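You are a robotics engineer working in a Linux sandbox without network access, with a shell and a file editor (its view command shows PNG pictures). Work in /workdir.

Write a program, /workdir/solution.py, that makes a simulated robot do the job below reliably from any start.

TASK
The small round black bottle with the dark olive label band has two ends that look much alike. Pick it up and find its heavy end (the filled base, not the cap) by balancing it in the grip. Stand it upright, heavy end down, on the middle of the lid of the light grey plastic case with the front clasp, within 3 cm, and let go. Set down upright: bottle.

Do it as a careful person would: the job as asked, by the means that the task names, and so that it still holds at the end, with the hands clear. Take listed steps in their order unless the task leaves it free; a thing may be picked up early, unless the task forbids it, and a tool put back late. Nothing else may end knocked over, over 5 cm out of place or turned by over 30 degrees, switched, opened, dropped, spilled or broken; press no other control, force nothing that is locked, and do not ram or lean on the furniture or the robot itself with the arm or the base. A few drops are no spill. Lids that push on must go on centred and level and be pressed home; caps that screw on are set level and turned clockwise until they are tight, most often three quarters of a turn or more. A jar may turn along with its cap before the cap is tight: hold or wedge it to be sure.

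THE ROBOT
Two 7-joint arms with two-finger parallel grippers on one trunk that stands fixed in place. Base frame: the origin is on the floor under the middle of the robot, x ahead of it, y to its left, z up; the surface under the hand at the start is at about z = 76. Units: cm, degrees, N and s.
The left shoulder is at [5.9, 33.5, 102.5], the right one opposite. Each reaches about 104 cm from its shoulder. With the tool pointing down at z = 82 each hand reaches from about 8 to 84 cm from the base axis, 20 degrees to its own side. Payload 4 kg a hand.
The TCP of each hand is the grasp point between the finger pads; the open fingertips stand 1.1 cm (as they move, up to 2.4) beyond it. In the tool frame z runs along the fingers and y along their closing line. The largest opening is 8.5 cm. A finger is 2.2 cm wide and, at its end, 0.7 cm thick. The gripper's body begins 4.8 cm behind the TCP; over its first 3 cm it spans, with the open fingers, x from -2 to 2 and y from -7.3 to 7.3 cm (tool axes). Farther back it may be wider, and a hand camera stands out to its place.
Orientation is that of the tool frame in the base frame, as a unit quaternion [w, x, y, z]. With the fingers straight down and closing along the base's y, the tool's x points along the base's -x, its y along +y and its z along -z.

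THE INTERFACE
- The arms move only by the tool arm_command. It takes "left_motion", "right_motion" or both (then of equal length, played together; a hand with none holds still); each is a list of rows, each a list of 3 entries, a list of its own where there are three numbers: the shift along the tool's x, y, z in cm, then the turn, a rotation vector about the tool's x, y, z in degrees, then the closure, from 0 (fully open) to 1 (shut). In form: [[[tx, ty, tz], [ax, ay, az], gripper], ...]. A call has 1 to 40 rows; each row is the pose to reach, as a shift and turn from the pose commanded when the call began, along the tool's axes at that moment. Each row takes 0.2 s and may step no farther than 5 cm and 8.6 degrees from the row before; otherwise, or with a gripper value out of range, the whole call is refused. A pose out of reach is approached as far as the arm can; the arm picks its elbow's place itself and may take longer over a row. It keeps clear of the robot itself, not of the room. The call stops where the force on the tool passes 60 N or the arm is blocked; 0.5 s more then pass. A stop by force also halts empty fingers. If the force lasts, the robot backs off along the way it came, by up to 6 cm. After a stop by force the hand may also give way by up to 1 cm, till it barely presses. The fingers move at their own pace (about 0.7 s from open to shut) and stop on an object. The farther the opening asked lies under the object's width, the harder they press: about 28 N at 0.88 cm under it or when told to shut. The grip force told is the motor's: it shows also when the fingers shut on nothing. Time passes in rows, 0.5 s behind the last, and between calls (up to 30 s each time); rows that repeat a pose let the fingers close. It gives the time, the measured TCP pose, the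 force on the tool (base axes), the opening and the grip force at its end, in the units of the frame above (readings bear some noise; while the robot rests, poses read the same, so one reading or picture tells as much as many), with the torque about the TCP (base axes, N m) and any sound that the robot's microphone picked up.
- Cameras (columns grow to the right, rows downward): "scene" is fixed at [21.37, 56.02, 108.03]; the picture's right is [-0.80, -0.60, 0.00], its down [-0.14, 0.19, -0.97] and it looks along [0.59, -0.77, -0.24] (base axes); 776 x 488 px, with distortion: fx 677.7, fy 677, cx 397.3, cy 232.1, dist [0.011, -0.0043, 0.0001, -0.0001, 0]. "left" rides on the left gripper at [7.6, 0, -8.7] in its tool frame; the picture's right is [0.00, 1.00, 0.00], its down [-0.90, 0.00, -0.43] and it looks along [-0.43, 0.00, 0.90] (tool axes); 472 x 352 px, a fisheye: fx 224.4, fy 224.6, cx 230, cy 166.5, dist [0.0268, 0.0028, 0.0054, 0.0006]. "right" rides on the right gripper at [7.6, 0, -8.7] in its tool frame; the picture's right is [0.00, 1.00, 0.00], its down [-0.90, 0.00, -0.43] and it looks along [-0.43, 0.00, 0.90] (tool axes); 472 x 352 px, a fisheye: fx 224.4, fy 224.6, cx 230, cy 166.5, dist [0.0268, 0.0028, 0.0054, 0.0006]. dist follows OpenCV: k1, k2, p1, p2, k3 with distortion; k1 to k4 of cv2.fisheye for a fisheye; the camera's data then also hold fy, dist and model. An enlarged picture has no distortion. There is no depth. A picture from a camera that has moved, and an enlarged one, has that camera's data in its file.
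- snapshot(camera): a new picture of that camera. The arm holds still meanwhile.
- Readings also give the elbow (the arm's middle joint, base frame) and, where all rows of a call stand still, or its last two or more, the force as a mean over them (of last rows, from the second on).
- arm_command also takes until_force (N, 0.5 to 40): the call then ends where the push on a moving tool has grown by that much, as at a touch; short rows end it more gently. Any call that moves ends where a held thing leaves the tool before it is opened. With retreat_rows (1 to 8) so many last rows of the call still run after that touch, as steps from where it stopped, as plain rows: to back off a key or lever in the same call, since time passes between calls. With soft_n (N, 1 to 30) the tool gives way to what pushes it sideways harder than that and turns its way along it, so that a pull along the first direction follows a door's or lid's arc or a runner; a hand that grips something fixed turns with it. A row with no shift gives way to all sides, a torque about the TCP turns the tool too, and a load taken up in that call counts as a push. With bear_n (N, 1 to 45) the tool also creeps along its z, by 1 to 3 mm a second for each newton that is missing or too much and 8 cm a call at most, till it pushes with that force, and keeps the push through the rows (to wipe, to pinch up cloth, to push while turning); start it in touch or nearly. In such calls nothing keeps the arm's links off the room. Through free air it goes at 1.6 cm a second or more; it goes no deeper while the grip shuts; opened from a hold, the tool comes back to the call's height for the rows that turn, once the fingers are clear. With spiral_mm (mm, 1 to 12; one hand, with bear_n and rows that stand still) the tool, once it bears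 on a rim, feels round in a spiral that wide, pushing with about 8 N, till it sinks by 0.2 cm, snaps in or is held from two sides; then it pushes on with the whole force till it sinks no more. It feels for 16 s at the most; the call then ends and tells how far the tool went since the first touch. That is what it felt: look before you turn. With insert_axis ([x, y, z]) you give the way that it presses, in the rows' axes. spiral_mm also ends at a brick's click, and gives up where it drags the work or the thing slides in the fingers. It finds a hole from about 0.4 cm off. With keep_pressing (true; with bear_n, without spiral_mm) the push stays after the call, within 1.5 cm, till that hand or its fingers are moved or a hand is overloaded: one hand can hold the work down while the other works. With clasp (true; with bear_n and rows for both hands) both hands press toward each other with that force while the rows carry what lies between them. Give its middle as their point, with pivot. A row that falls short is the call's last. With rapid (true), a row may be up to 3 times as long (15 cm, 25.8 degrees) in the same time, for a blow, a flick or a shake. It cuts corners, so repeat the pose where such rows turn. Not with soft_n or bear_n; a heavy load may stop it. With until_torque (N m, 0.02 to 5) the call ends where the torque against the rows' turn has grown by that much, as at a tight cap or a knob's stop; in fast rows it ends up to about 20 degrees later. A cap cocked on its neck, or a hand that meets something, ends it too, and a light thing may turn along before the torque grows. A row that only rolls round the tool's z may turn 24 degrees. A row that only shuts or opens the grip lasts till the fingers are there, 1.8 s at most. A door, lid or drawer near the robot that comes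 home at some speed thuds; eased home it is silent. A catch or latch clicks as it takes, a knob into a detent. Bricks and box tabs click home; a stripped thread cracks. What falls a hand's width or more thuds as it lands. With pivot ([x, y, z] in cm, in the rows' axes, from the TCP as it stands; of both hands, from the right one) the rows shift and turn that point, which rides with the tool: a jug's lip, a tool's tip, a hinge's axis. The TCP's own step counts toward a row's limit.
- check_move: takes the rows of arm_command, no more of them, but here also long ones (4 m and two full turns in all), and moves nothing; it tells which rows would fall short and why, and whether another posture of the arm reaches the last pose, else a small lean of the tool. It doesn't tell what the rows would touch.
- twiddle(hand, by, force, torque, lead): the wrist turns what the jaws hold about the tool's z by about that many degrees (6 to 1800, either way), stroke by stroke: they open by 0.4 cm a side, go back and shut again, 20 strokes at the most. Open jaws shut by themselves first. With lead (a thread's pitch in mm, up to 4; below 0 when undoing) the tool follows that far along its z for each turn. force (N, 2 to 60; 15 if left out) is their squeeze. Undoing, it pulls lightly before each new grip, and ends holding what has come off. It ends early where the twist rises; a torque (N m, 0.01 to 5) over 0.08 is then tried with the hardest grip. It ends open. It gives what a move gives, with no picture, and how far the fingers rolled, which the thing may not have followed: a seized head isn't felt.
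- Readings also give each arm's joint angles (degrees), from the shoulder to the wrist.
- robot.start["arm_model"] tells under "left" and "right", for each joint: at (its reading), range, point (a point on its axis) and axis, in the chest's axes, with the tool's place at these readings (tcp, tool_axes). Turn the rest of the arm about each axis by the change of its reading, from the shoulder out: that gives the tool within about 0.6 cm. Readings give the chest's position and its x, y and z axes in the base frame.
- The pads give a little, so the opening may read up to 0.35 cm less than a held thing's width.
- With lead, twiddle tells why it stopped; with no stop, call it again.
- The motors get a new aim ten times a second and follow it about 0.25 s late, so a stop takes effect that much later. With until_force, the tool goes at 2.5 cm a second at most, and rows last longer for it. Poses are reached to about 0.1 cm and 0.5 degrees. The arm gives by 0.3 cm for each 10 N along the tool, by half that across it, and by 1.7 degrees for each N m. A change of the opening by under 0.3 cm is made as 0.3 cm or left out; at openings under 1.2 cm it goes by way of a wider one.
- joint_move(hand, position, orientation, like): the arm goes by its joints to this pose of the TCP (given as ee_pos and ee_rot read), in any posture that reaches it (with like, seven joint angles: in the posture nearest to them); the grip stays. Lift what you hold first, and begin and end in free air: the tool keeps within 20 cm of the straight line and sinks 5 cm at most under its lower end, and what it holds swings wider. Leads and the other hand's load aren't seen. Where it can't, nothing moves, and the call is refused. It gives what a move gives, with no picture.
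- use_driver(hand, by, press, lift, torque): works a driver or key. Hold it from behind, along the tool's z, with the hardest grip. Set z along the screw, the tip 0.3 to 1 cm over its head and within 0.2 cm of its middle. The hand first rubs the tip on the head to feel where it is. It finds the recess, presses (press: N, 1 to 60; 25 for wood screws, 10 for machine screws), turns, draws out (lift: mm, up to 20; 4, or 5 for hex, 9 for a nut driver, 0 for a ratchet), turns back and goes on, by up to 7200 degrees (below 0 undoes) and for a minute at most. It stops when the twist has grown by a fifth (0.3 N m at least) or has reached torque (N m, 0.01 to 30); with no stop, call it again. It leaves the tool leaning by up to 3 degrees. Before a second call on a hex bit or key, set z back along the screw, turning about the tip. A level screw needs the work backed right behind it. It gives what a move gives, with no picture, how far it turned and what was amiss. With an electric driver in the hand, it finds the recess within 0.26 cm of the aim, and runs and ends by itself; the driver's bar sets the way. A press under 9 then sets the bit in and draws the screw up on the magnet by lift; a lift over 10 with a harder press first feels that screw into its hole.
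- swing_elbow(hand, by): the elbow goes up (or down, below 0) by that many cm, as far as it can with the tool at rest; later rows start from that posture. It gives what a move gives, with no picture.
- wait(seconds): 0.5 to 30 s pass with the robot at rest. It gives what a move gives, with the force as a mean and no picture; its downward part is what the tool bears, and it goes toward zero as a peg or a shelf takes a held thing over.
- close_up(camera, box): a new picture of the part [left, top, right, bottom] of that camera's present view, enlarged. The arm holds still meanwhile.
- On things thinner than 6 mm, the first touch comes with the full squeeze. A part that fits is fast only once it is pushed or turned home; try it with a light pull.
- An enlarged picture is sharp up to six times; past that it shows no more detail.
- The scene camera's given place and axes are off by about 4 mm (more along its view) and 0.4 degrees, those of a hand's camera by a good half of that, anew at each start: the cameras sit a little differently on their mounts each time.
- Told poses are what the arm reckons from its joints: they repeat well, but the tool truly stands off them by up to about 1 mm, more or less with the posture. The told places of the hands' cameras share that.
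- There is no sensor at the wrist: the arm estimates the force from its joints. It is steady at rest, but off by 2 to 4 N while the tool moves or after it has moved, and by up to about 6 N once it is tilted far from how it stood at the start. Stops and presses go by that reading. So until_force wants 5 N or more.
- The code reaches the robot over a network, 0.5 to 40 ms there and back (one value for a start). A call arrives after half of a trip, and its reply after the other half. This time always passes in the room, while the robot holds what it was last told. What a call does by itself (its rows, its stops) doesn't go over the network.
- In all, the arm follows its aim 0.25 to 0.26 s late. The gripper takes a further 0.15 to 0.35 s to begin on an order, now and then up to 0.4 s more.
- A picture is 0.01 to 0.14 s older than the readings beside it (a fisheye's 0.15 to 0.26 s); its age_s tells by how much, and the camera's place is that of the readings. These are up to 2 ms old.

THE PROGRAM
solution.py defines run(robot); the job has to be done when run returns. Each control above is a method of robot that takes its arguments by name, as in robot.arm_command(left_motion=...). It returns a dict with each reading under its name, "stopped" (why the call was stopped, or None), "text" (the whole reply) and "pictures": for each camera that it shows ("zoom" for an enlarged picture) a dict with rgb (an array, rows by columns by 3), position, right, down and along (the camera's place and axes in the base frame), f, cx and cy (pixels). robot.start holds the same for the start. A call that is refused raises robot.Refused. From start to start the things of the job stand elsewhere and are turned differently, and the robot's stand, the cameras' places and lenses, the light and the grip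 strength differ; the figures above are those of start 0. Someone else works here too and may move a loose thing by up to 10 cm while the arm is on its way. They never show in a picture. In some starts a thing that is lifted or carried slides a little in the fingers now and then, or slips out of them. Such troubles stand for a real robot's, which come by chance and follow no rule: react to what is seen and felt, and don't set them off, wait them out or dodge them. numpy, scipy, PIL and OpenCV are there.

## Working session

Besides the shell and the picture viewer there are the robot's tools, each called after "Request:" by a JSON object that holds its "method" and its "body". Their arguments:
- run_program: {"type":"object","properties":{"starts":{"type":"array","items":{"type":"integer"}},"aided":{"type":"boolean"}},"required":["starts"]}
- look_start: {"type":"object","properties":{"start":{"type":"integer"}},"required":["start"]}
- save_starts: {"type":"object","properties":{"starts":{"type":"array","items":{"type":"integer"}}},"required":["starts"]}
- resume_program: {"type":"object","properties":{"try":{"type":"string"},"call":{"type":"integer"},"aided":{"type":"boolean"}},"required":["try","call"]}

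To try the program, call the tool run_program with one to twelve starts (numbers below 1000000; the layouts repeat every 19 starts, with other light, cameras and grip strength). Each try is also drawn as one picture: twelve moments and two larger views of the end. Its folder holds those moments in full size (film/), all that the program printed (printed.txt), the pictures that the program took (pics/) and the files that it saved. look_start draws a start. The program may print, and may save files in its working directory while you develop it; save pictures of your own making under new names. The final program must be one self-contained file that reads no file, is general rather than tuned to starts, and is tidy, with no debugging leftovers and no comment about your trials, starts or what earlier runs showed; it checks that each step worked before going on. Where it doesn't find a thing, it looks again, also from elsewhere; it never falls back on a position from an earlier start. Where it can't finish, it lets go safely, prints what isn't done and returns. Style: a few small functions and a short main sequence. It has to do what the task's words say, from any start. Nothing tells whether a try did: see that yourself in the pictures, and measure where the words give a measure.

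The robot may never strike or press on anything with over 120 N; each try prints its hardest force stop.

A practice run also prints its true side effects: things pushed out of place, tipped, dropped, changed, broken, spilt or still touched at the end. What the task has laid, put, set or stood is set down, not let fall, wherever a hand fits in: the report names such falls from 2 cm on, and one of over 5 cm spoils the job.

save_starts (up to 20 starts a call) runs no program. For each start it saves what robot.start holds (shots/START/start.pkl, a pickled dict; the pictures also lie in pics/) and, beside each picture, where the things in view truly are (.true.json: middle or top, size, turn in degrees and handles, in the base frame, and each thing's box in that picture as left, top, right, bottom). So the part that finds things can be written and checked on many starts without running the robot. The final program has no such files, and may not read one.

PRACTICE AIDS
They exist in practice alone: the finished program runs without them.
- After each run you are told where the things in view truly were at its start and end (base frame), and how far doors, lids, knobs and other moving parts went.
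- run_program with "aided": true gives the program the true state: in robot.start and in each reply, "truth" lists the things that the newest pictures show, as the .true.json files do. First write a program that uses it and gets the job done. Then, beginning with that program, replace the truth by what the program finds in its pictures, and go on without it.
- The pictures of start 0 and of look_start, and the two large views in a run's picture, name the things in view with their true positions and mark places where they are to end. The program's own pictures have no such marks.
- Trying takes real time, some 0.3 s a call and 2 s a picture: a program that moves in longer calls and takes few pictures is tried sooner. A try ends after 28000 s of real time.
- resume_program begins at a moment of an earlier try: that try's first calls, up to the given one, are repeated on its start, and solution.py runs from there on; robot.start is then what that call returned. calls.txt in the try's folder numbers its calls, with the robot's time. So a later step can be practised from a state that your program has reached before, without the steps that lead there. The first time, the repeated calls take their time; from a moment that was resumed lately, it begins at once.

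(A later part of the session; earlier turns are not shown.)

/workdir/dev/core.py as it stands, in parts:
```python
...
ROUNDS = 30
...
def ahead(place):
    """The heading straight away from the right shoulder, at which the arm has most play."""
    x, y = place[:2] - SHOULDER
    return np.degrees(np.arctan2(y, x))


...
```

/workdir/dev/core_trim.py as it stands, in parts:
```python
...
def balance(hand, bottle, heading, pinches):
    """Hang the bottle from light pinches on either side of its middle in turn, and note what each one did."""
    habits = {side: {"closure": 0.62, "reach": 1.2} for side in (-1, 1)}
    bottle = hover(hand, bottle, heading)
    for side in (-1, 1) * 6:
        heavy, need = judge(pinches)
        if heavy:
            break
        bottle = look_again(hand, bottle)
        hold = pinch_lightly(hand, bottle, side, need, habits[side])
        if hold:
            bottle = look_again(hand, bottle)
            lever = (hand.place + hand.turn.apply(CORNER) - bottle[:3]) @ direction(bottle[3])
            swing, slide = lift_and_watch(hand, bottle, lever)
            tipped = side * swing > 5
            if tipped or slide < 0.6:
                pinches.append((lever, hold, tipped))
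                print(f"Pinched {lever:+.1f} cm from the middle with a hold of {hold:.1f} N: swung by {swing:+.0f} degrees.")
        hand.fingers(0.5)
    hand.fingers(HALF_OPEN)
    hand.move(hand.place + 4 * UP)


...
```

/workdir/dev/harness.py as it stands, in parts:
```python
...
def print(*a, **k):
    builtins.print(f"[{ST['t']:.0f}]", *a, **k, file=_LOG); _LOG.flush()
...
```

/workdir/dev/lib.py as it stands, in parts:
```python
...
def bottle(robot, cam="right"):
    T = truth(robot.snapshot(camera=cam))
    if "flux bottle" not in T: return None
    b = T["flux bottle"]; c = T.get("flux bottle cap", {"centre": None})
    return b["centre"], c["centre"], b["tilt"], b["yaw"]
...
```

Request:
{"method": "run_program", "body": {"starts": [82,77,85,78,76,83], "aided": true}}

```text
start 82: the program ran to its end; ended at 371 s after 458 calls; force stops 0; side effects: none; picture: runs/045_start82/film.png
truly, at the start (base frame, cm): flux bottle middle [68.1, -16.6, 77.6], turned -93.0 degrees; socket set case middle [68.1, 4.6, 78.0], turned 128.0 degrees; flux bottle cap middle [66.5, -16.5, 77.7], turned -93.0 degrees; desk display middle [77.0, -17.0, 81.0], turned -91.0 degrees; extension cord middle [87.0, -25.3, 76.4]; loyalty card middle [87.4, 21.4, 76.0], turned -101.0 degrees
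truly, at the end (base frame, cm): flux bottle middle [68.7, -17.2, 77.7], turned -96.0 degrees; socket set case middle [68.1, 4.6, 78.0], turned 128.0 degrees; flux bottle cap middle [67.1, -17.1, 77.7], turned -96.0 degrees; desk display middle [77.0, -17.0, 81.0], turned -91.0 degrees; black patch cable middle [83.3, 44.1, 76.3]
truly, parts that move: near clamp screw turns from 720 (shut) to 0 (open) degrees: 0 at the start, 0 to 0 on the way, 0 at the end; wire stripper handle turns from 0 (shut) to 18 (open) degrees: 0 at the start, 0 to 0 on the way, 0 at the end; spinner wheel turns from 0 (shut) to 360 (open) degrees: -0 at the start, -0 to -0 on the way, -0 at the end; clamp strap slides from 2 (shut) to 0 (open) mm: 0.1 at the start, 0.1 to 0.1 on the way, 0.1 at the end; far clamp screw turns from 720 (shut) to 0 (open) degrees: 0 at the start, 0 to 0 on the way, 0 at the end
Pinched -1.2 cm from the middle, hold 1.6 N: swung by -2 degrees.
Pinched +1.2 cm from the middle, hold 1.4 N: swung by -3 degrees.
Pinched -1.0 cm from the middle, hold 1.3 N: swung by -15 degrees.
Pinched +1.1 cm from the middle, hold 1.3 N: swung by +0 degrees.
Pinched -1.2 cm from the middle, hold 1.4 N: swung by -8 degrees.
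Pinched +1.0 cm from the middle, hold 1.1 N: swung by +2 degrees.
Pinched +1.7 cm from the middle, hold 2.3 N: swung by +0 degrees.
Pinched +1.7 cm from the middle, hold 2.2 N: swung by +2 degrees.
Pinched -1.7 cm from the middle, hold 2.6 N: swung by -2 degrees.
Pinched +1.7 cm from the middle, hold 1.6 N: swung by +12 degrees.
Pinched -1.7 cm from the middle, hold 2.2 N: swung by -16 degrees.
Pinched +1.7 cm from the middle, hold 2.2 N: swung by -2 degrees.
Pinched -1.7 cm from the middle, hold 1.7 N: swung by -21 degrees.
verdict

start 77: the program ran to its end; ended at 235 s after 298 calls; force stops 0; side effects: none; picture: runs/045_start77/film.png
truly, at the start (base frame, cm): flux bottle middle [63.1, -11.6, 77.6], turned -93.0 degrees; socket set case middle [66.3, 8.6, 78.0], turned -106.0 degrees; flux bottle cap middle [61.5, -11.5, 77.7], turned -93.0 degrees; desk display middle [72.0, -12.0, 81.0], turned -91.0 degrees; loyalty card middle [82.4, 26.4, 76.0], turned -101.0 degrees; extension cord middle [82.0, -20.3, 76.4]; black patch cable middle [78.3, 49.1, 76.3]; plastic vial middle [86.3, 35.9, 76.4], turned -86.0 degrees; white dimmer knob middle [89.2, 17.6, 81.4], turned to 0.0 degrees (shut 0.0, open 300.0); narrow screw tin lid middle [91.7, 31.6, 83.4], turned -90.0 degrees; white dimmer middle [89.2, 17.6, 79.3], turned -82.0 degrees; extension cord socket middle [89.2, -29.3, 77.2], turned 20.0 degrees; string light bundle middle [84.6, -46.2, 78.2], turned -78.0 degrees; narrow screw tin middle [91.7, 31.6, 81.8], turned -90.0 degrees; wide screw tin lid middle [91.0, 31.5, 79.6], turned -90.0 degrees; screw bag middle [84.5, 8.9, 76.5], its own corners [[79.8, 7.5, 76.5], [85.9, 4.2, 76.4], [89.0, 10.1, 76.5], [83.1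, 13.3, 76.6]], 100% lying open
truly, at the end (base frame, cm): flux bottle middle [63.1, -11.8, 77.7], turned -98.0 degrees; socket set case middle [66.3, 8.6, 78.0], turned -106.0 degrees; flux bottle cap middle [61.5, -11.6, 77.7], turned -98.0 degrees; desk display middle [72.0, -12.0, 81.0], turned -91.0 degrees; black patch cable middle [78.3, 49.1, 76.3]; extension cord middle [82.0, -20.3, 76.4]; extension cord middle [86.0, -6.6, 76.6]; screw bag middle [84.5, 8.9, 76.5], its own corners [[79.8, 7.5, 76.5], [85.9, 4.2, 76.4], [89.0, 10.1, 76.5], [83.1, 13.3, 76.6]], 100% lying open; loyalty card middle [82.4, 26.4, 76.0], turned -101.0 degrees; long screwdriver middle [92.4, 3.0, 77.1], turned 67.0 degrees
truly, parts that move: white dimmer knob turns from 0 (shut) to 300 (open) degrees: 0 at the start, 0 to 0 on the way, 0 at the end; wire stripper handle turns from 0 (shut) to 18 (open) degrees: 0 at the start, 0 to 0 on the way, 0 at the end; spinner wheel turns from 0 (shut) to 360 (open) degrees: -0 at the start, -0 to -0 on the way, -0 at the end; clamp strap slides from 2 (shut) to 0 (open) mm: 0.1 at the start, 0.1 to 0.1 on the way, 0.1 at the end; near clamp screw turns from 720 (shut) to 0 (open) degrees: 0 at the start, 0 to 0 on the way, 0 at the end
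Pinched -1.2 cm from the middle, hold 1.9 N: swung by -2 degrees.
Pinched +1.7 cm from the middle, hold 2.3 N: swung by +0 degrees.
Pinched -1.6 cm from the middle, hold 2.1 N: swung by -24 degrees.
Pinched +1.7 cm from the middle, hold 2.2 N: swung by +0 degrees.
Pinched -1.7 cm from the middle, hold 2.1 N: swung by -21 degrees.
Pinched +1.7 cm from the middle, hold 2.4 N: swung by +2 degrees.
Pinched -1.7 cm from the middle, hold 1.8 N: swung by -21 degrees.
Pinched +1.7 cm from the middle, hold 2.3 N: swung by -2 degrees.
Pinched -1.7 cm from the middle, hold 1.9 N: swung by -22 degrees.
Pinched +1.7 cm from the middle, hold 2.4 N: swung by -2 degrees.
Pinched -1.7 cm from the middle, hold 2.2 N: swung by -21 degrees.
verdict

start 85: the program ran to its end; ended at 572 s after 713 calls; force stops 0; side effects: none; picture: runs/045_start85/film.png
truly, at the start (base frame, cm): flux bottle middle [68.1, -16.6, 77.6], turned -93.0 degrees; socket set case middle [71.5, 6.3, 78.0], turned -95.0 degrees; flux bottle cap middle [66.5, -16.5, 77.7], turned -93.0 degrees; desk display middle [77.0, -17.0, 81.0], turned -91.0 degrees; extension cord middle [87.0, -25.3, 76.4]
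truly, at the end (base frame, cm): flux bottle middle [68.4, -17.5, 77.6], turned -93.0 degrees; socket set case middle [71.5, 6.3, 78.0], turned -95.0 degrees; flux bottle cap middle [66.8, -17.4, 77.7], turned -93.0 degrees; desk display middle [77.0, -17.0, 81.0], turned -91.0 degrees; black patch cable middle [83.3, 44.1, 76.3]
truly, parts that move: near clamp screw turns from 720 (shut) to 0 (open) degrees: 0 at the start, 0 to 0 on the way, 0 at the end; wire stripper handle turns from 0 (shut) to 18 (open) degrees: 0 at the start, 0 to 0 on the way, 0 at the end; clamp strap slides from 2 (shut) to 0 (open) mm: 0.1 at the start, 0.1 to 0.1 on the way, 0.1 at the end
Pinched -1.8 cm from the middle, hold 2.5 N: swung by -22 degrees.
Pinched +1.6 cm from the middle, hold 3.0 N: swung by -3 degrees.
Pinched -1.7 cm from the middle, hold 3.0 N: swung by -14 degrees.
Pinched +1.5 cm from the middle, hold 3.1 N: swung by +0 degrees.
Pinched -1.2 cm from the middle, hold 2.3 N: swung by -2 degrees.
Pinched +1.7 cm from the middle, hold 2.8 N: swung by -2 degrees.
Pinched -1.3 cm from the middle, hold 1.7 N: swung by -4 degrees.
Pinched +1.7 cm from the middle, hold 2.4 N: swung by -2 degrees.
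Pinched -1.2 cm from the middle, hold 1.4 N: swung by -10 degrees.
Pinched +1.7 cm from the middle, hold 2.3 N: swung by -2 degrees.
Pinched +1.7 cm from the middle, hold 2.4 N: swung by +2 degrees.
Pinched -1.7 cm from the middle, hold 2.4 N: swung by -2 degrees.
Pinched +1.7 cm from the middle, hold 2.0 N: swung by -2 degrees.
Pinched -1.7 cm from the middle, hold 2.2 N: swung by -9 degrees.
Pinched +1.6 cm from the middle, hold 2.3 N: swung by -2 degrees.
Pinched -1.7 cm from the middle, hold 2.2 N: swung by -2 degrees.
Pinched +1.7 cm from the middle, hold 2.2 N: swung by +0 degrees.
Pinched -1.7 cm from the middle, hold 2.0 N: swung by -18 degrees.
Pinched +1.7 cm from the middle, hold 2.0 N: swung by +0 degrees.
verdict

start 78: the program ran to its end; ended at 433 s after 554 calls; force stops 0; side effects: none; picture: runs/045_start78/film.png
truly, at the start (base frame, cm): flux bottle middle [68.1, -16.6, 77.6], turned -93.0 degrees; socket set case middle [70.2, 6.2, 78.0], turned -69.0 degrees; flux bottle cap middle [66.5, -16.5, 77.7], turned -93.0 degrees; desk display middle [77.0, -17.0, 81.0], turned -91.0 degrees; extension cord middle [87.0, -25.3, 76.4]; loyalty card middle [87.4, 21.4, 76.0], turned -101.0 degrees
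truly, at the end (base frame, cm): flux bottle middle [68.2, -17.4, 77.7], turned -99.0 degrees; socket set case middle [70.2, 6.2, 78.0], turned -69.0 degrees; flux bottle cap middle [66.6, -17.1, 77.7], turned -99.0 degrees; desk display middle [77.0, -17.0, 81.0], turned -91.0 degrees; black patch cable middle [83.3, 44.1, 76.3]
truly, parts that move: near clamp screw turns from 720 (shut) to 0 (open) degrees: 0 at the start, 0 to 0 on the way, 0 at the end; wire stripper handle turns from 0 (shut) to 18 (open) degrees: 0 at the start, 0 to 0 on the way, 0 at the end; clamp strap slides from 2 (shut) to 0 (open) mm: 0.1 at the start, 0.1 to 0.1 on the way, 0.1 at the end
Pinched -1.2 cm from the middle, hold 2.0 N: swung by -4 degrees.
Pinched +1.7 cm from the middle, hold 2.2 N: swung by -2 degrees.
Pinched -1.7 cm from the middle, hold 2.0 N: swung by -2 degrees.
Pinched +1.7 cm from the middle, hold 2.5 N: swung by -2 degrees.
Pinched -1.7 cm from the middle, hold 1.7 N: swung by -21 degrees.
Pinched +1.7 cm from the middle, hold 2.1 N: swung by +0 degrees.
Pinched -1.7 cm from the middle, hold 2.0 N: swung by -21 degrees.
Pinched +1.7 cm from the middle, hold 2.0 N: swung by -2 degrees.
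Pinched -1.7 cm from the middle, hold 1.7 N: swung by -20 degrees.
Pinched +1.7 cm from the middle, hold 2.4 N: swung by -2 degrees.
Pinched -1.7 cm from the middle, hold 1.7 N: swung by -20 degrees.
Pinched +1.7 cm from the middle, hold 2.0 N: swung by -2 degrees.
Pinched -1.7 cm from the middle, hold 2.3 N: swung by -2 degrees.
Pinched +1.7 cm from the middle, hold 2.5 N: swung by -3 degrees.
Pinched -1.7 cm from the middle, hold 2.1 N: swung by -2 degrees.
Pinched +1.7 cm from the middle, hold 2.2 N: swung by -2 degrees.
Pinched -1.7 cm from the middle, hold 1.7 N: swung by -21 degrees.
Pinched +1.7 cm from the middle, hold 2.1 N: swung by -2 degrees.
Pinched -1.7 cm from the middle, hold 1.7 N: swung by -20 degrees.
verdict

start 76: the program ran to its end; ended at 246 s after 301 calls; force stops 0; side effects: none; picture: runs/045_start76/film.png
truly, at the start (base frame, cm): flux bottle middle [68.1, -6.6, 77.6], turned -93.0 degrees; socket set case middle [72.8, 14.0, 78.0], turned -79.0 degrees; flux bottle cap middle [66.5, -6.5, 77.7], turned -93.0 degrees; desk display middle [77.0, -7.0, 81.0], turned -91.0 degrees; extension cord middle [87.0, -15.3, 76.4]; string light bundle middle [89.6, -41.2, 78.2], turned -78.0 degrees; extension cord socket middle [94.2, -24.3, 77.2], turned 20.0 degrees
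truly, at the end (base frame, cm): flux bottle middle [68.2, -6.7, 77.7], turned -94.0 degrees; socket set case middle [72.8, 14.0, 78.0], turned -79.0 degrees; flux bottle cap middle [66.6, -6.6, 77.7], turned -94.0 degrees; desk display middle [77.0, -7.0, 81.0], turned -91.0 degrees; extension cord middle [87.0, -15.3, 76.4]
truly, parts that move: near clamp screw turns from 720 (shut) to 0 (open) degrees: 0 at the start, 0 to 0 on the way, 0 at the end; wire stripper handle turns from 0 (shut) to 18 (open) degrees: 0 at the start, 0 to 0 on the way, 0 at the end; clamp strap slides from 2 (shut) to 0 (open) mm: 0.1 at the start, 0.1 to 0.1 on the way, 0.1 at the end
Pinched -1.2 cm from the middle, hold 2.0 N: swung by -12 degrees.
Pinched +1.6 cm from the middle, hold 2.9 N: swung by -2 degrees.
Pinched -1.2 cm from the middle, hold 2.2 N: swung by -16 degrees.
Pinched +1.6 cm from the middle, hold 2.8 N: swung by -2 degrees.
Pinched +1.4 cm from the middle, hold 2.4 N: swung by -2 degrees.
Pinched -1.0 cm from the middle, hold 1.4 N: swung by -10 degrees.
Pinched +1.7 cm from the middle, hold 3.3 N: swung by -3 degrees.
Pinched -0.8 cm from the middle, hold 1.7 N: swung by -18 degrees.
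verdict

start 83: the program ran to its end; ended at 298 s after 372 calls; force stops 0; side effects: none; picture: runs/045_start83/film.png
truly, at the start (base frame, cm): flux bottle middle [63.1, -11.6, 77.6], turned -93.0 degrees; socket set case middle [66.0, 11.0, 78.0], turned 103.0 degrees; flux bottle cap middle [61.5, -11.5, 77.7], turned -93.0 degrees; desk display middle [72.0, -12.0, 81.0], turned -91.0 degrees; loyalty card middle [82.4, 26.4, 76.0], turned -101.0 degrees; mounting screw middle [84.3, 9.7, 76.3], turned 6.0 degrees; screw bag middle [84.5, 8.9, 76.5], its own corners [[79.8, 7.5, 76.5], [85.9, 4.2, 76.4], [89.0, 10.1, 76.5], [83.1, 13.3, 76.6]], 100% lying open; white dimmer knob middle [89.2, 17.6, 81.4], turned to 0.0 degrees (shut 0.0, open 300.0); mounting screw middle [84.7, 8.7, 76.3], turned 13.0 degrees; white dimmer middle [89.2, 17.6, 79.3], turned -82.0 degrees; mounting screw middle [85.2, 7.8, 76.2], turned 18.0 degrees; extension cord middle [82.0, -20.3, 76.4]; white metal box middle [89.3, 16.8, 78.0], turned -82.0 degrees; near clamp screw middle [89.0, 10.8, 78.7], turned to 0.0 degrees (shut 720.0, open 0.0); plastic vial middle [86.3, 35.8, 76.4], turned -86.0 degrees
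truly, at the end (base frame, cm): flux bottle middle [63.2, -12.3, 77.7], turned -94.0 degrees; socket set case middle [66.0, 11.0, 78.0], turned 103.0 degrees; flux bottle cap middle [61.6, -12.2, 77.7], turned -94.0 degrees; desk display middle [72.0, -12.0, 81.0], turned -91.0 degrees; black patch cable middle [78.3, 49.1, 76.3]; extension cord middle [82.0, -20.3, 76.4]; extension cord middle [86.0, -6.7, 76.6]; screw bag middle [84.5, 8.9, 76.5], its own corners [[79.8, 7.5, 76.5], [85.9, 4.2, 76.4], [89.0, 10.1, 76.5], [83.1, 13.3, 76.6]], 100% lying open; mounting screw middle [84.3, 9.7, 76.3], turned 6.0 degrees; mounting screw middle [84.7, 8.7, 76.3], turned 13.0 degrees; mounting screw middle [85.2, 7.8, 76.2], turned 18.0 degrees; loyalty card middle [82.4, 26.4, 76.0], turned -101.0 degrees; long screwdriver middle [92.4, 3.0, 77.1], turned 67.0 degrees
truly, parts that move: white dimmer knob turns from 0 (shut) to 300 (open) degrees: 0 at the start, 0 to 0 on the way, 0 at the end; near clamp screw turns from 720 (shut) to 0 (open) degrees: 0 at the start, 0 to 0 on the way, 0 at the end; wire stripper handle turns from 0 (shut) to 18 (open) degrees: 0 at the start, 0 to 0 on the way, 0 at the end; clamp strap slides from 2 (shut) to 0 (open) mm: 0.1 at the start, 0.1 to 0.1 on the way, 0.1 at the end
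Pinched +1.7 cm from the middle, hold 2.5 N: swung by +2 degrees.
Pinched -1.8 cm from the middle, hold 2.0 N: swung by -18 degrees.
Pinched +1.7 cm from the middle, hold 2.2 N: swung by -2 degrees.
Pinched -1.7 cm from the middle, hold 2.0 N: swung by -21 degrees.
Pinched +1.7 cm from the middle, hold 2.6 N: swung by +2 degrees.
Pinched -1.7 cm from the middle, hold 2.1 N: swung by -21 degrees.
Pinched +1.7 cm from the middle, hold 2.6 N: swung by +2 degrees.
Pinched -1.7 cm from the middle, hold 2.1 N: swung by -18 degrees.
Pinched +1.7 cm from the middle, hold 2.2 N: swung by -3 degrees.
Pinched -1.7 cm from the middle, hold 2.2 N: swung by -18 degrees.
verdict
```

```bash
cd /workdir; cp dev/final_v2.py solution.py; for d in runs/045_*; do echo "== $d"; awk '/^c/{printf "%s ", $4; z=$6} /LIFT/{print "z" z, $0}' $d/log.txt; done
```

```text
== runs/045_start76
2.9 z79.67    LIFT -1.18 swing -12 slide 0.3
0.0 2.4 0.4 3.1 3.8 3.8 z79.67    LIFT +1.56 swing -2 slide 0.4
3.1 z79.67    LIFT -1.21 swing -16 slide 0.4
1.9 3.3 3.9 3.7 z79.67    LIFT +1.58 swing -2 slide 0.3
2.5 0.6 3.2 4.5 17.9 2.1 2.6 0.5 1.5 3.3 3.3 z79.67    LIFT +1.36 swing -2 slide 0.2
2.3 z79.67    LIFT -0.96 swing -10 slide 0.1
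1.8 3.4 3.9 4.2 z79.68    LIFT +1.65 swing -3 slide 0.3
2.6 z79.67    LIFT -0.78 swing -18 slide 0.3
== runs/045_start77
2.8 z79.67    LIFT -1.19 swing -2 slide 0.0
1.2 0.3 0.0 3.1 3.9 3.8 z79.84    LIFT +1.69 swing +0 slide 0.3
3.1 4.1 3.9 z79.93    LIFT -1.64 swing -24 slide 0.0
1.2 18.2 2.0 3.5 3.6 z79.83    LIFT +1.65 swing +0 slide 0.2
3.2 4.0 3.9 z79.93    LIFT -1.72 swing -21 slide 0.2
4.0 z79.87    LIFT +1.71 swing +2 slide 0.2
3.5 z79.93    LIFT -1.68 swing -21 slide 0.1
4.3 z79.93    LIFT +1.71 swing -2 slide 0.2
3.4 z79.87    LIFT -1.67 swing -22 slide 0.1
4.5 z79.93    LIFT +1.67 swing -2 slide 0.3
3.6 z79.83    LIFT -1.67 swing -21 slide 0.1
== runs/045_start78
2.9 z79.67    LIFT -1.19 swing -4 slide 0.1
0.0 1.6 0.2 3.2 4.4 4.2 z79.93    LIFT +1.71 swing -2 slide 0.2
3.1 4.6 3.9 z79.93    LIFT -1.75 swing -2 slide 0.1
4.3 z79.90    LIFT +1.69 swing -2 slide 0.3
3.4 z79.93    LIFT -1.71 swing -21 slide 0.2
1.4 4.2 3.9 z79.93    LIFT +1.70 swing +0 slide 0.2
3.9 z79.93    LIFT -1.71 swing -21 slide 0.0
1.0 20.7 2.2 4.0 3.9 z79.93    LIFT +1.71 swing -2 slide 0.3
3.5 z79.93    LIFT -1.71 swing -20 slide 0.2
1.0 19.1 2.0 4.2 4.4 z79.93    LIFT +1.71 swing -2 slide 0.3
3.3 z79.93    LIFT -1.71 swing -20 slide 0.3
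1.3 3.7 3.9 z79.93    LIFT +1.72 swing -2 slide 0.2
3.2 4.5 4.2 z79.93    LIFT -1.68 swing -2 slide 0.0
1.5 0.2 0.2 3.3 4.5 z79.92    LIFT +1.72 swing -3 slide 0.3
3.1 3.8 4.0 z79.93    LIFT -1.69 swing -2 slide 0.0
1.4 3.8 4.1 z79.93    LIFT +1.70 swing -2 slide 0.2
3.4 z79.93    LIFT -1.68 swing -21 slide 0.2
1.3 3.5 4.0 z79.93    LIFT +1.69 swing -2 slide 0.2
3.4 z79.93    LIFT -1.69 swing -20 slide 0.2
== runs/045_start82
2.5 z79.67    LIFT -1.20 swing -2 slide 0.0
0.1 2.3 z79.67    LIFT +1.22 swing -3 slide 0.2
2.2 z79.67    LIFT -1.02 swing -15 slide 0.3
2.2 z79.67    LIFT +1.07 swing +0 slide 0.1
2.3 z79.67    LIFT -1.21 swing -8 slide 0.2
2.0 z79.67    LIFT +1.04 swing +2 slide 0.2
2.5 1.4 2.9 1.4 2.4 1.6 2.6 1.4 0.5 3.4 4.0 z79.89    LIFT +1.68 swing +0 slide 0.2
2.5 1.5 3.3 1.2 2.6 1.6 2.9 1.4 4.2 z79.93    LIFT +1.67 swing +2 slide 0.1
2.6 1.7 2.3 0.8 3.3 4.3 z79.87    LIFT -1.75 swing -2 slide 0.1
3.3 z79.93    LIFT +1.68 swing +12 slide 0.2
3.1 4.4 4.1 z79.93    LIFT -1.71 swing -16 slide 0.0
0.9 0.2 3.4 3.7 z79.86    LIFT +1.68 swing -2 slide 0.3
3.4 z79.93    LIFT -1.75 swing -21 slide 0.1
== runs/045_start83
1.9 0.8 3.2 4.2 4.0 z79.83    LIFT -1.71 swing +0 slide 1.2
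0.0 1.6 0.3 3.0 4.0 3.8 z79.79    LIFT +1.67 swing +2 slide 0.2
17.7 2.3 3.2 4.3 3.9 z79.93    LIFT -1.82 swing -18 slide 0.2
4.2 3.8 z79.89    LIFT +1.68 swing -2 slide 0.2
3.2 3.8 3.5 z79.86    LIFT -1.73 swing -21 slide 0.2
1.2 3.6 3.9 z79.79    LIFT +1.67 swing +2 slide 0.1
3.0 3.8 3.6 z79.85    LIFT -1.72 swing -21 slide 0.3
1.4 3.5 3.9 z79.77    LIFT +1.71 swing +2 slide 0.3
3.4 z79.81    LIFT -1.70 swing -18 slide 0.3
1.1 18.5 1.9 3.7 3.6 z79.82    LIFT +1.72 swing -3 slide 0.4
3.2 z79.74    LIFT -1.72 swing -18 slide 0.3
== runs/045_start85
2.4 0.3 2.9 4.8 4.4 4.3 z79.87    LIFT -1.76 swing -22 slide 0.1
1.5 0.1 0.0 3.2 3.9 3.9 z79.67    LIFT +1.65 swing -3 slide 0.2
3.1 3.7 3.9 z79.67    LIFT -1.69 swing -14 slide 0.0
1.1 18.2 1.6 3.0 3.7 4.0 z79.67    LIFT +1.50 swing +0 slide 0.3
3.1 3.2 z79.67    LIFT -1.23 swing -2 slide 0.1
1.8 3.5 3.7 z79.67    LIFT +1.65 swing -2 slide 0.3
2.6 z79.67    LIFT -1.26 swing -4 slide 0.2
2.2 3.5 3.9 3.4 3.8 3.8 z79.83    LIFT +1.72 swing -2 slide 0.3
2.3 z79.67    LIFT -1.15 swing -10 slide 0.2
2.0 3.5 3.5 z79.77    LIFT +1.66 swing -2 slide 0.4
2.6 0.6 3.2 17.9 2.2 2.6 0.5 3.7 1.9 3.7 3.9 z79.83    LIFT +1.71 swing +2 slide 0.2
3.2 3.8 4.0 z79.86    LIFT -1.67 swing -2 slide 0.0
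1.4 0.4 0.0 3.0 3.8 3.8 z79.91    LIFT +1.70 swing -2 slide 0.3
3.2 3.8 4.1 z79.92    LIFT -1.69 swing -9 slide 0.0
1.1 18.0 2.2 3.4 3.7 z79.82    LIFT +1.64 swing -2 slide 0.3
3.5 3.7 z79.84    LIFT -1.70 swing -2 slide 0.0
1.1 18.0 2.1 3.4 4.1 4.1 z79.93    LIFT +1.67 swing +0 slide 0.3
3.7 z79.89    LIFT -1.74 swing -18 slide 0.3
1.1 18.0 1.9 3.7 3.8 z79.91    LIFT +1.65 swing +0 slide 0.2
```

```bash
cd /workdir; cp dev/core.py dev/core_notrim.py; cp dev/core_trim.py dev/core.py; sed -i 's/cm from the middle with a hold of {hold:.1f} N: swung by/cm from the middle, hold {hold:.1f} N: swung by/' dev/core.py
cat > dev/rev.py <<'E'

# ---- dev: turn the bottle round first, then balance
_judge, FAKE = judge, [True]
def judge(p): return (-1, 1.5) if FAKE[0] else _judge(p)
class Stop(BaseException): pass
_lay = lay_out
def stand_on_lid(hand, watcher, bottle, heading, heavy, spot, case):
    if not FAKE[0]: print("verdict", heavy, "azimuth", bottle[3]); raise Stop
    if abs(heading - ahead(bottle)) > 45: return _lay(hand, bottle, heading, heavy, spot)
    FAKE[0] = False; print("turned round: azimuth", bottle[3], "heading", heading)
def lay_out(hand, bottle, heading, heavy, spot):
    if not FAKE[0] and heavy: print("verdict", heavy, "azimuth", bottle[3]); raise Stop
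    _lay(hand, bottle, heading, heavy, spot)
_run = run; ROUNDS = 16
def run(robot):
    try: _run(robot)
    except Stop: pass
E
cat dev/core.py dev/rev.py > solution.py
```

```text
(no output)
```

Request:
{"method": "run_program", "body": {"starts": [82,77,85,78,76,79], "aided": true}}

```text
start 82: the program ran to its end; ended at 403 s after 475 calls; force stops 0; side effects: none; picture: runs/046_start82/film.png
truly, at the start (base frame, cm): flux bottle middle [68.1, -16.6, 77.6], turned -93.0 degrees; socket set case middle [68.1, 4.6, 78.0], turned 128.0 degrees; flux bottle cap middle [66.5, -16.5, 77.7], turned -93.0 degrees; desk display middle [77.0, -17.0, 81.0], turned -91.0 degrees; extension cord middle [87.0, -25.3, 76.4]; loyalty card middle [87.4, 21.4, 76.0], turned -101.0 degrees
truly, at the end (base frame, cm): flux bottle middle [64.2, -17.9, 77.6], turned 132.0 degrees; socket set case middle [68.1, 4.6, 78.0], turned 128.0 degrees; flux bottle cap middle [65.4, -16.8, 77.7], turned 132.0 degrees; desk display middle [77.0, -17.0, 81.0], turned -91.0 degrees; black patch cable middle [83.3, 44.1, 76.3]
truly, parts that move: near clamp screw turns from 720 (shut) to 0 (open) degrees: 0 at the start, 0 to 0 on the way, 0 at the end; wire stripper handle turns from 0 (shut) to 18 (open) degrees: 0 at the start, 0 to 0 on the way, 0 at the end; spinner wheel turns from 0 (shut) to 360 (open) degrees: -0 at the start, -0 to -0 on the way, -0 at the end; clamp strap slides from 2 (shut) to 0 (open) mm: 0.1 at the start, 0.1 to 0.1 on the way, 0.1 at the end; far clamp screw turns from 720 (shut) to 0 (open) degrees: 0 at the start, 0 to 0 on the way, 0 at the end
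turned round: azimuth 220.3010038179576 heading 40.30100381795765
Pinched +1.7 cm from the middle, hold 2.4 N: swung by +0 degrees.
Pinched -0.9 cm from the middle, hold 1.4 N: swung by -2 degrees.
Pinched +1.7 cm from the middle, hold 1.7 N: swung by +0 degrees.
Pinched +1.7 cm from the middle, hold 1.9 N: swung by +4 degrees.
Pinched -1.7 cm from the middle, hold 1.7 N: swung by -16 degrees.
Pinched +1.7 cm from the middle, hold 2.4 N: swung by +0 degrees.
Pinched -1.7 cm from the middle, hold 1.6 N: swung by -22 degrees.
Pinched +1.8 cm from the middle, hold 1.7 N: swung by +2 degrees.
Pinched -1.7 cm from the middle, hold 2.3 N: swung by -8 degrees.
Pinched +1.7 cm from the middle, hold 1.8 N: swung by +0 degrees.
verdict 1 azimuth 221.7546581879798

start 77: the program ran to its end; ended at 1882 s after 2339 calls; force stops 0; side effects: none; picture: runs/046_start77/film.png
truly, at the start (base frame, cm): flux bottle middle [63.1, -11.6, 77.6], turned -93.0 degrees; socket set case middle [66.3, 8.6, 78.0], turned -106.0 degrees; flux bottle cap middle [61.5, -11.5, 77.7], turned -93.0 degrees; desk display middle [72.0, -12.0, 81.0], turned -91.0 degrees; loyalty card middle [82.4, 26.4, 76.0], turned -101.0 degrees; extension cord middle [82.0, -20.3, 76.4]; black patch cable middle [78.3, 49.1, 76.3]; plastic vial middle [86.3, 35.9, 76.4], turned -86.0 degrees; white dimmer knob middle [89.2, 17.6, 81.4], turned to 0.0 degrees (shut 0.0, open 300.0); narrow screw tin lid middle [91.7, 31.6, 83.4], turned -90.0 degrees; white dimmer middle [89.2, 17.6, 79.3], turned -82.0 degrees; extension cord socket middle [89.2, -29.3, 77.2], turned 20.0 degrees; string light bundle middle [84.6, -46.2, 78.2], turned -78.0 degrees; narrow screw tin middle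 [91.7, 31.6, 81.8], turned -90.0 degrees; wide screw tin lid middle [91.0, 31.5, 79.6], turned -90.0 degrees; screw bag middle [84.5, 8.9, 76.5], its own corners [[79.8, 7.5, 76.5], [85.9, 4.2, 76.4], [89.0, 10.1, 76.5], [83.1, 13.3, 76.6]], 100% lying open
truly, at the end (base frame, cm): flux bottle middle [63.2, -15.9, 77.7], turned 133.0 degrees; socket set case middle [66.3, 8.6, 78.0], turned -106.0 degrees; flux bottle cap middle [64.4, -14.9, 77.7], turned 133.0 degrees; desk display middle [72.0, -12.0, 81.0], turned -91.0 degrees; black patch cable middle [78.3, 49.1, 76.3]; loyalty card middle [82.4, 26.4, 76.0], turned -101.0 degrees
truly, parts that move: white dimmer knob turns from 0 (shut) to 300 (open) degrees: 0 at the start, 0 to 0 on the way, 0 at the end; wire stripper handle turns from 0 (shut) to 18 (open) degrees: 0 at the start, 0 to 0 on the way, 0 at the end; spinner wheel turns from 0 (shut) to 360 (open) degrees: -0 at the start, -0 to -0 on the way, -0 at the end; clamp strap slides from 2 (shut) to 0 (open) mm: 0.1 at the start, 0.1 to 0.1 on the way, 0.1 at the end; near clamp screw turns from 720 (shut) to 0 (open) degrees: 0 at the start, 0 to 0 on the way, 0 at the end; far clamp screw turns from 720 (shut) to 0 (open) degrees: 0 at the start, 0 to 0 on the way, 0 at the end
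Pinched +1.7 cm from the middle, hold 1.5 N: swung by +2 degrees.
Pinched -1.7 cm from the middle, hold 2.4 N: swung by +0 degrees.
Pinched +1.7 cm from the middle, hold 1.5 N: swung by +2 degrees.
Pinched -1.7 cm from the middle, hold 1.7 N: swung by -14 degrees.
Pinched +1.7 cm from the middle, hold 1.8 N: swung by +14 degrees.
Pinched -1.7 cm from the middle, hold 1.6 N: swung by -10 degrees.
Pinched +1.8 cm from the middle, hold 1.7 N: swung by +0 degrees.
Pinched -1.7 cm from the middle, hold 1.9 N: swung by -18 degrees.
Pinched +1.7 cm from the middle, hold 1.6 N: swung by +8 degrees.
Pinched -1.7 cm from the middle, hold 1.6 N: swung by -22 degrees.
Pinched +1.7 cm from the middle, hold 1.9 N: swung by +12 degrees.
Pinched -1.7 cm from the middle, hold 1.6 N: swung by -20 degrees.
Pinched +1.7 cm from the middle, hold 1.6 N: swung by +2 degrees.
Pinched -1.7 cm from the middle, hold 1.5 N: swung by -10 degrees.
Pinched +1.2 cm from the middle, hold 1.3 N: swung by +2 degrees.
Pinched -1.7 cm from the middle, hold 1.5 N: swung by -20 degrees.
Pinched +1.3 cm from the middle, hold 1.1 N: swung by +14 degrees.
Pinched -1.7 cm from the middle, hold 2.0 N: swung by -10 degrees.
Pinched +1.1 cm from the middle, hold 1.2 N: swung by +14 degrees.
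Pinched +1.8 cm from the middle, hold 1.9 N: swung by +3 degrees.
Pinched +1.8 cm from the middle, hold 1.6 N: swung by +20 degrees.
Pinched -1.2 cm from the middle, hold 1.2 N: swung by -2 degrees.
Pinched -1.8 cm from the middle, hold 2.1 N: swung by -20 degrees.
Pinched +1.7 cm from the middle, hold 2.0 N: swung by +12 degrees.
Pinched -1.7 cm from the middle, hold 1.9 N: swung by -10 degrees.
Pinched +1.7 cm from the middle, hold 1.7 N: swung by +8 degrees.
Pinched -1.7 cm from the middle, hold 2.0 N: swung by -20 degrees.
Pinched +1.7 cm from the middle, hold 1.8 N: swung by +3 degrees.
Pinched -1.7 cm from the middle, hold 1.8 N: swung by -21 degrees.
Pinched +1.7 cm from the middle, hold 1.7 N: swung by +4 degrees.
Pinched -1.7 cm from the middle, hold 1.9 N: swung by -22 degrees.
Pinched +1.7 cm from the middle, hold 1.9 N: swung by +8 degrees.
Pinched +1.7 cm from the middle, hold 1.8 N: swung by +4 degrees.
Pinched -1.7 cm from the middle, hold 1.7 N: swung by -3 degrees.
Pinched -1.7 cm from the middle, hold 2.0 N: swung by -16 degrees.
Pinched +1.6 cm from the middle, hold 1.7 N: swung by +0 degrees.
Pinched -1.7 cm from the middle, hold 1.8 N: swung by -21 degrees.
verdict 1 azimuth 223.22919544215603

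start 85: the program ran to its end; ended at 590 s after 715 calls; force stops 0; side effects: none; picture: runs/046_start85/film.png
truly, at the start (base frame, cm): flux bottle middle [68.1, -16.6, 77.6], turned -93.0 degrees; socket set case middle [71.5, 6.3, 78.0], turned -95.0 degrees; flux bottle cap middle [66.5, -16.5, 77.7], turned -93.0 degrees; desk display middle [77.0, -17.0, 81.0], turned -91.0 degrees; extension cord middle [87.0, -25.3, 76.4]
truly, at the end (base frame, cm): flux bottle middle [64.6, -18.3, 77.6], turned 132.0 degrees; socket set case middle [71.5, 6.3, 78.0], turned -95.0 degrees; flux bottle cap middle [65.8, -17.2, 77.7], turned 132.0 degrees; desk display middle [77.0, -17.0, 81.0], turned -91.0 degrees; black patch cable middle [83.3, 44.1, 76.3]
truly, parts that move: near clamp screw turns from 720 (shut) to 0 (open) degrees: 0 at the start, 0 to 0 on the way, 0 at the end; wire stripper handle turns from 0 (shut) to 18 (open) degrees: 0 at the start, 0 to 0 on the way, 0 at the end; clamp strap slides from 2 (shut) to 0 (open) mm: 0.1 at the start, 0.1 to 0.1 on the way, 0.1 at the end
turned round: azimuth 220.13690978902997 heading 40.13690978902997
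Pinched -0.7 cm from the middle, hold 1.3 N: swung by -4 degrees.
Pinched +1.7 cm from the middle, hold 2.5 N: swung by +0 degrees.
Pinched +1.7 cm from the middle, hold 2.0 N: swung by +3 degrees.
Pinched -1.7 cm from the middle, hold 1.7 N: swung by -14 degrees.
Pinched +1.7 cm from the middle, hold 2.0 N: swung by +4 degrees.
Pinched -1.7 cm from the middle, hold 1.6 N: swung by -10 degrees.
Pinched +1.8 cm from the middle, hold 2.0 N: swung by +0 degrees.
Pinched -1.7 cm from the middle, hold 1.6 N: swung by -20 degrees.
Pinched +1.7 cm from the middle, hold 1.7 N: swung by +4 degrees.
Pinched -1.7 cm from the middle, hold 1.8 N: swung by -12 degrees.
Pinched +1.7 cm from the middle, hold 2.5 N: swung by +2 degrees.
Pinched -1.2 cm from the middle, hold 1.2 N: swung by +2 degrees.
Pinched +1.2 cm from the middle, hold 1.2 N: swung by +2 degrees.
Pinched -1.1 cm from the middle, hold 1.0 N: swung by -8 degrees.
Pinched +1.7 cm from the middle, hold 1.7 N: swung by +2 degrees.
verdict 1 azimuth 221.82912755740284

start 78: the program ran to its end; ended at 585 s after 707 calls; force stops 0; side effects: none; picture: runs/046_start78/film.png
truly, at the start (base frame, cm): flux bottle middle [68.1, -16.6, 77.6], turned -93.0 degrees; socket set case middle [70.2, 6.2, 78.0], turned -69.0 degrees; flux bottle cap middle [66.5, -16.5, 77.7], turned -93.0 degrees; desk display middle [77.0, -17.0, 81.0], turned -91.0 degrees; extension cord middle [87.0, -25.3, 76.4]; loyalty card middle [87.4, 21.4, 76.0], turned -101.0 degrees
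truly, at the end (base frame, cm): flux bottle middle [64.2, -17.5, 77.6], turned 134.0 degrees; socket set case middle [70.2, 6.2, 78.0], turned -69.0 degrees; flux bottle cap middle [65.4, -16.4, 77.7], turned 134.0 degrees; desk display middle [77.0, -17.0, 81.0], turned -91.0 degrees; black patch cable middle [83.3, 44.1, 76.3]
truly, parts that move: near clamp screw turns from 720 (shut) to 0 (open) degrees: 0 at the start, 0 to 0 on the way, 0 at the end; wire stripper handle turns from 0 (shut) to 18 (open) degrees: 0 at the start, 0 to 0 on the way, 0 at the end; clamp strap slides from 2 (shut) to 0 (open) mm: 0.1 at the start, 0.1 to 0.1 on the way, 0.1 at the end
turned round: azimuth 220.88039721671603 heading 40.88039721671599
Pinched -0.6 cm from the middle, hold 1.2 N: swung by +2 degrees.
Pinched -1.6 cm from the middle, hold 2.7 N: swung by -20 degrees.
Pinched +1.5 cm from the middle, hold 3.0 N: swung by +0 degrees.
Pinched -1.5 cm from the middle, hold 2.7 N: swung by -12 degrees.
Pinched +1.6 cm from the middle, hold 2.6 N: swung by +0 degrees.
Pinched -1.7 cm from the middle, hold 3.0 N: swung by -20 degrees.
Pinched +1.6 cm from the middle, hold 2.7 N: swung by +0 degrees.
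Pinched -1.7 cm from the middle, hold 2.7 N: swung by +0 degrees.
Pinched +1.7 cm from the middle, hold 2.6 N: swung by +4 degrees.
Pinched -1.6 cm from the middle, hold 2.4 N: swung by -10 degrees.
Pinched +1.7 cm from the middle, hold 2.6 N: swung by -2 degrees.
Pinched -1.1 cm from the middle, hold 1.5 N: swung by -2 degrees.
Pinched +1.5 cm from the middle, hold 2.5 N: swung by +0 degrees.
Pinched -1.7 cm from the middle, hold 2.5 N: swung by -21 degrees.
Pinched +1.7 cm from the middle, hold 2.3 N: swung by +4 degrees.
verdict 1 azimuth 223.26306048469485

start 76: the program ran to its end; ended at 898 s after 1067 calls; force stops 0; side effects: none; picture: runs/046_start76/film.png
truly, at the start (base frame, cm): flux bottle middle [68.1, -6.6, 77.6], turned -93.0 degrees; socket set case middle [72.8, 14.0, 78.0], turned -79.0 degrees; flux bottle cap middle [66.5, -6.5, 77.7], turned -93.0 degrees; desk display middle [77.0, -7.0, 81.0], turned -91.0 degrees; extension cord middle [87.0, -15.3, 76.4]; string light bundle middle [89.6, -41.2, 78.2], turned -78.0 degrees; extension cord socket middle [94.2, -24.3, 77.2], turned 20.0 degrees
truly, at the end (base frame, cm): flux bottle middle [64.0, -7.6, 77.7], turned 141.0 degrees; socket set case middle [72.8, 14.0, 78.0], turned -79.0 degrees; flux bottle cap middle [65.0, -6.3, 77.7], turned 141.0 degrees; desk display middle [77.0, -7.0, 81.0], turned -91.0 degrees; extension cord middle [87.0, -15.3, 76.4]
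truly, parts that move: near clamp screw turns from 720 (shut) to 0 (open) degrees: 0 at the start, 0 to 0 on the way, 0 at the end; wire stripper handle turns from 0 (shut) to 18 (open) degrees: 0 at the start, 0 to 0 on the way, 0 at the end; clamp strap slides from 2 (shut) to 0 (open) mm: 0.1 at the start, 0.1 to 0.1 on the way, 0.1 at the end
turned round: azimuth 227.70119930116246 heading 47.70119930116252
Pinched -1.2 cm from the middle, hold 2.0 N: swung by +0 degrees.
Pinched +1.6 cm from the middle, hold 2.1 N: swung by +10 degrees.
Pinched -1.1 cm from the middle, hold 2.1 N: swung by -2 degrees.
Pinched +1.6 cm from the middle, hold 2.3 N: swung by +8 degrees.
Pinched +1.4 cm from the middle, hold 2.2 N: swung by +2 degrees.
Pinched -1.3 cm from the middle, hold 1.7 N: swung by -9 degrees.
Pinched +1.4 cm from the middle, hold 2.5 N: swung by +2 degrees.
Pinched -1.2 cm from the middle, hold 1.5 N: swung by -14 degrees.
Pinched +1.2 cm from the middle, hold 2.2 N: swung by +0 degrees.
Pinched -1.0 cm from the middle, hold 1.5 N: swung by -14 degrees.
Pinched +1.5 cm from the middle, hold 2.2 N: swung by +3 degrees.
Pinched -0.9 cm from the middle, hold 1.8 N: swung by -14 degrees.
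Pinched +1.6 cm from the middle, hold 2.7 N: swung by +3 degrees.
Pinched -1.2 cm from the middle, hold 1.6 N: swung by -10 degrees.
Pinched +1.5 cm from the middle, hold 2.2 N: swung by +6 degrees.
Pinched -1.0 cm from the middle, hold 1.5 N: swung by -14 degrees.
Pinched +1.4 cm from the middle, hold 2.6 N: swung by +3 degrees.
Pinched -0.9 cm from the middle, hold 1.4 N: swung by -14 degrees.
Pinched +1.0 cm from the middle, hold 2.0 N: swung by +0 degrees.
Pinched -0.8 cm from the middle, hold 1.5 N: swung by -9 degrees.
verdict 1 azimuth 229.99475941359648

start 79: the program ran to its end; ended at 673 s after 838 calls; force stops 0; side effects: none; picture: runs/046_start79/film.png
truly, at the start (base frame, cm): flux bottle middle [63.1, -6.6, 77.6], turned -93.0 degrees; socket set case middle [67.4, 14.6, 78.0], turned -63.0 degrees; flux bottle cap middle [61.5, -6.5, 77.7], turned -93.0 degrees; desk display middle [72.0, -7.0, 81.0], turned -91.0 degrees; extension cord middle [82.0, -15.3, 76.4]; loyalty card middle [82.4, 31.4, 76.0], turned -101.0 degrees; screw bag middle [84.5, 13.9, 76.5], its own corners [[79.8, 12.5, 76.5], [85.9, 9.2, 76.4], [89.0, 15.1, 76.5], [83.1, 18.3, 76.6]], 100% lying open; white dimmer knob middle [89.2, 22.6, 81.4], turned to 0.0 degrees (shut 0.0, open 300.0)
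truly, at the end (base frame, cm): flux bottle middle [59.8, -9.0, 77.7], turned 139.0 degrees; socket set case middle [67.4, 14.6, 78.0], turned -63.0 degrees; flux bottle cap middle [60.9, -7.8, 77.7], turned 139.0 degrees; desk display middle [72.0, -7.0, 81.0], turned -91.0 degrees; black patch cable middle [78.3, 54.1, 76.3]; loyalty card middle [82.4, 31.4, 76.0], turned -101.0 degrees
truly, parts that move: white dimmer knob turns from 0 (shut) to 300 (open) degrees: 0 at the start, 0 to 0 on the way, 0 at the end; wire stripper handle turns from 0 (shut) to 18 (open) degrees: 0 at the start, 0 to 0 on the way, 0 at the end; spinner wheel turns from 0 (shut) to 360 (open) degrees: -0 at the start, -0 to -0 on the way, -0 at the end; clamp strap slides from 2 (shut) to 0 (open) mm: 0.1 at the start, 0.1 to 0.1 on the way, 0.1 at the end; near clamp screw turns from 720 (shut) to 0 (open) degrees: 0 at the start, 0 to 0 on the way, 0 at the end; far clamp screw turns from 720 (shut) to 0 (open) degrees: 0 at the start, 0 to 0 on the way, 0 at the end
turned round: azimuth 229.8075739798416 heading 49.80757397984166
Pinched -0.9 cm from the middle, hold 1.7 N: swung by -2 degrees.
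Pinched +0.7 cm from the middle, hold 0.9 N: swung by +2 degrees.
Pinched -1.1 cm from the middle, hold 1.3 N: swung by +0 degrees.
Pinched +0.6 cm from the middle, hold 0.9 N: swung by -2 degrees.
Pinched -1.1 cm from the middle, hold 1.3 N: swung by +0 degrees.
Pinched +0.8 cm from the middle, hold 0.7 N: swung by +2 degrees.
Pinched -0.7 cm from the middle, hold 0.6 N: swung by -24 degrees.
Pinched +0.7 cm from the middle, hold 0.4 N: swung by +2 degrees.
Pinched +1.8 cm from the middle, hold 1.5 N: swung by +18 degrees.
Pinched -0.8 cm from the middle, hold 0.4 N: swung by -12 degrees.
Pinched +1.8 cm from the middle, hold 1.6 N: swung by +20 degrees.
Pinched -1.4 cm from the middle, hold 1.7 N: swung by -8 degrees.
Pinched -1.6 cm from the middle, hold 1.7 N: swung by -10 degrees.
Pinched +1.6 cm from the middle, hold 1.6 N: swung by +12 degrees.
Pinched -1.1 cm from the middle, hold 1.4 N: swung by -12 degrees.
Pinched +1.3 cm from the middle, hold 1.6 N: swung by +6 degrees.
Pinched -0.9 cm from the middle, hold 1.4 N: swung by -14 degrees.
Pinched +1.1 cm from the middle, hold 1.6 N: swung by +2 degrees.
Pinched -1.0 cm from the middle, hold 1.4 N: swung by -10 degrees.
Pinched +1.1 cm from the middle, hold 1.8 N: swung by +2 degrees.
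Pinched -1.1 cm from the middle, hold 1.6 N: swung by -10 degrees.
verdict 1 azimuth 227.55034167983547
```

```bash
cd /workdir; cp dev/final_v2.py solution.py
```

```text
(no output)
```

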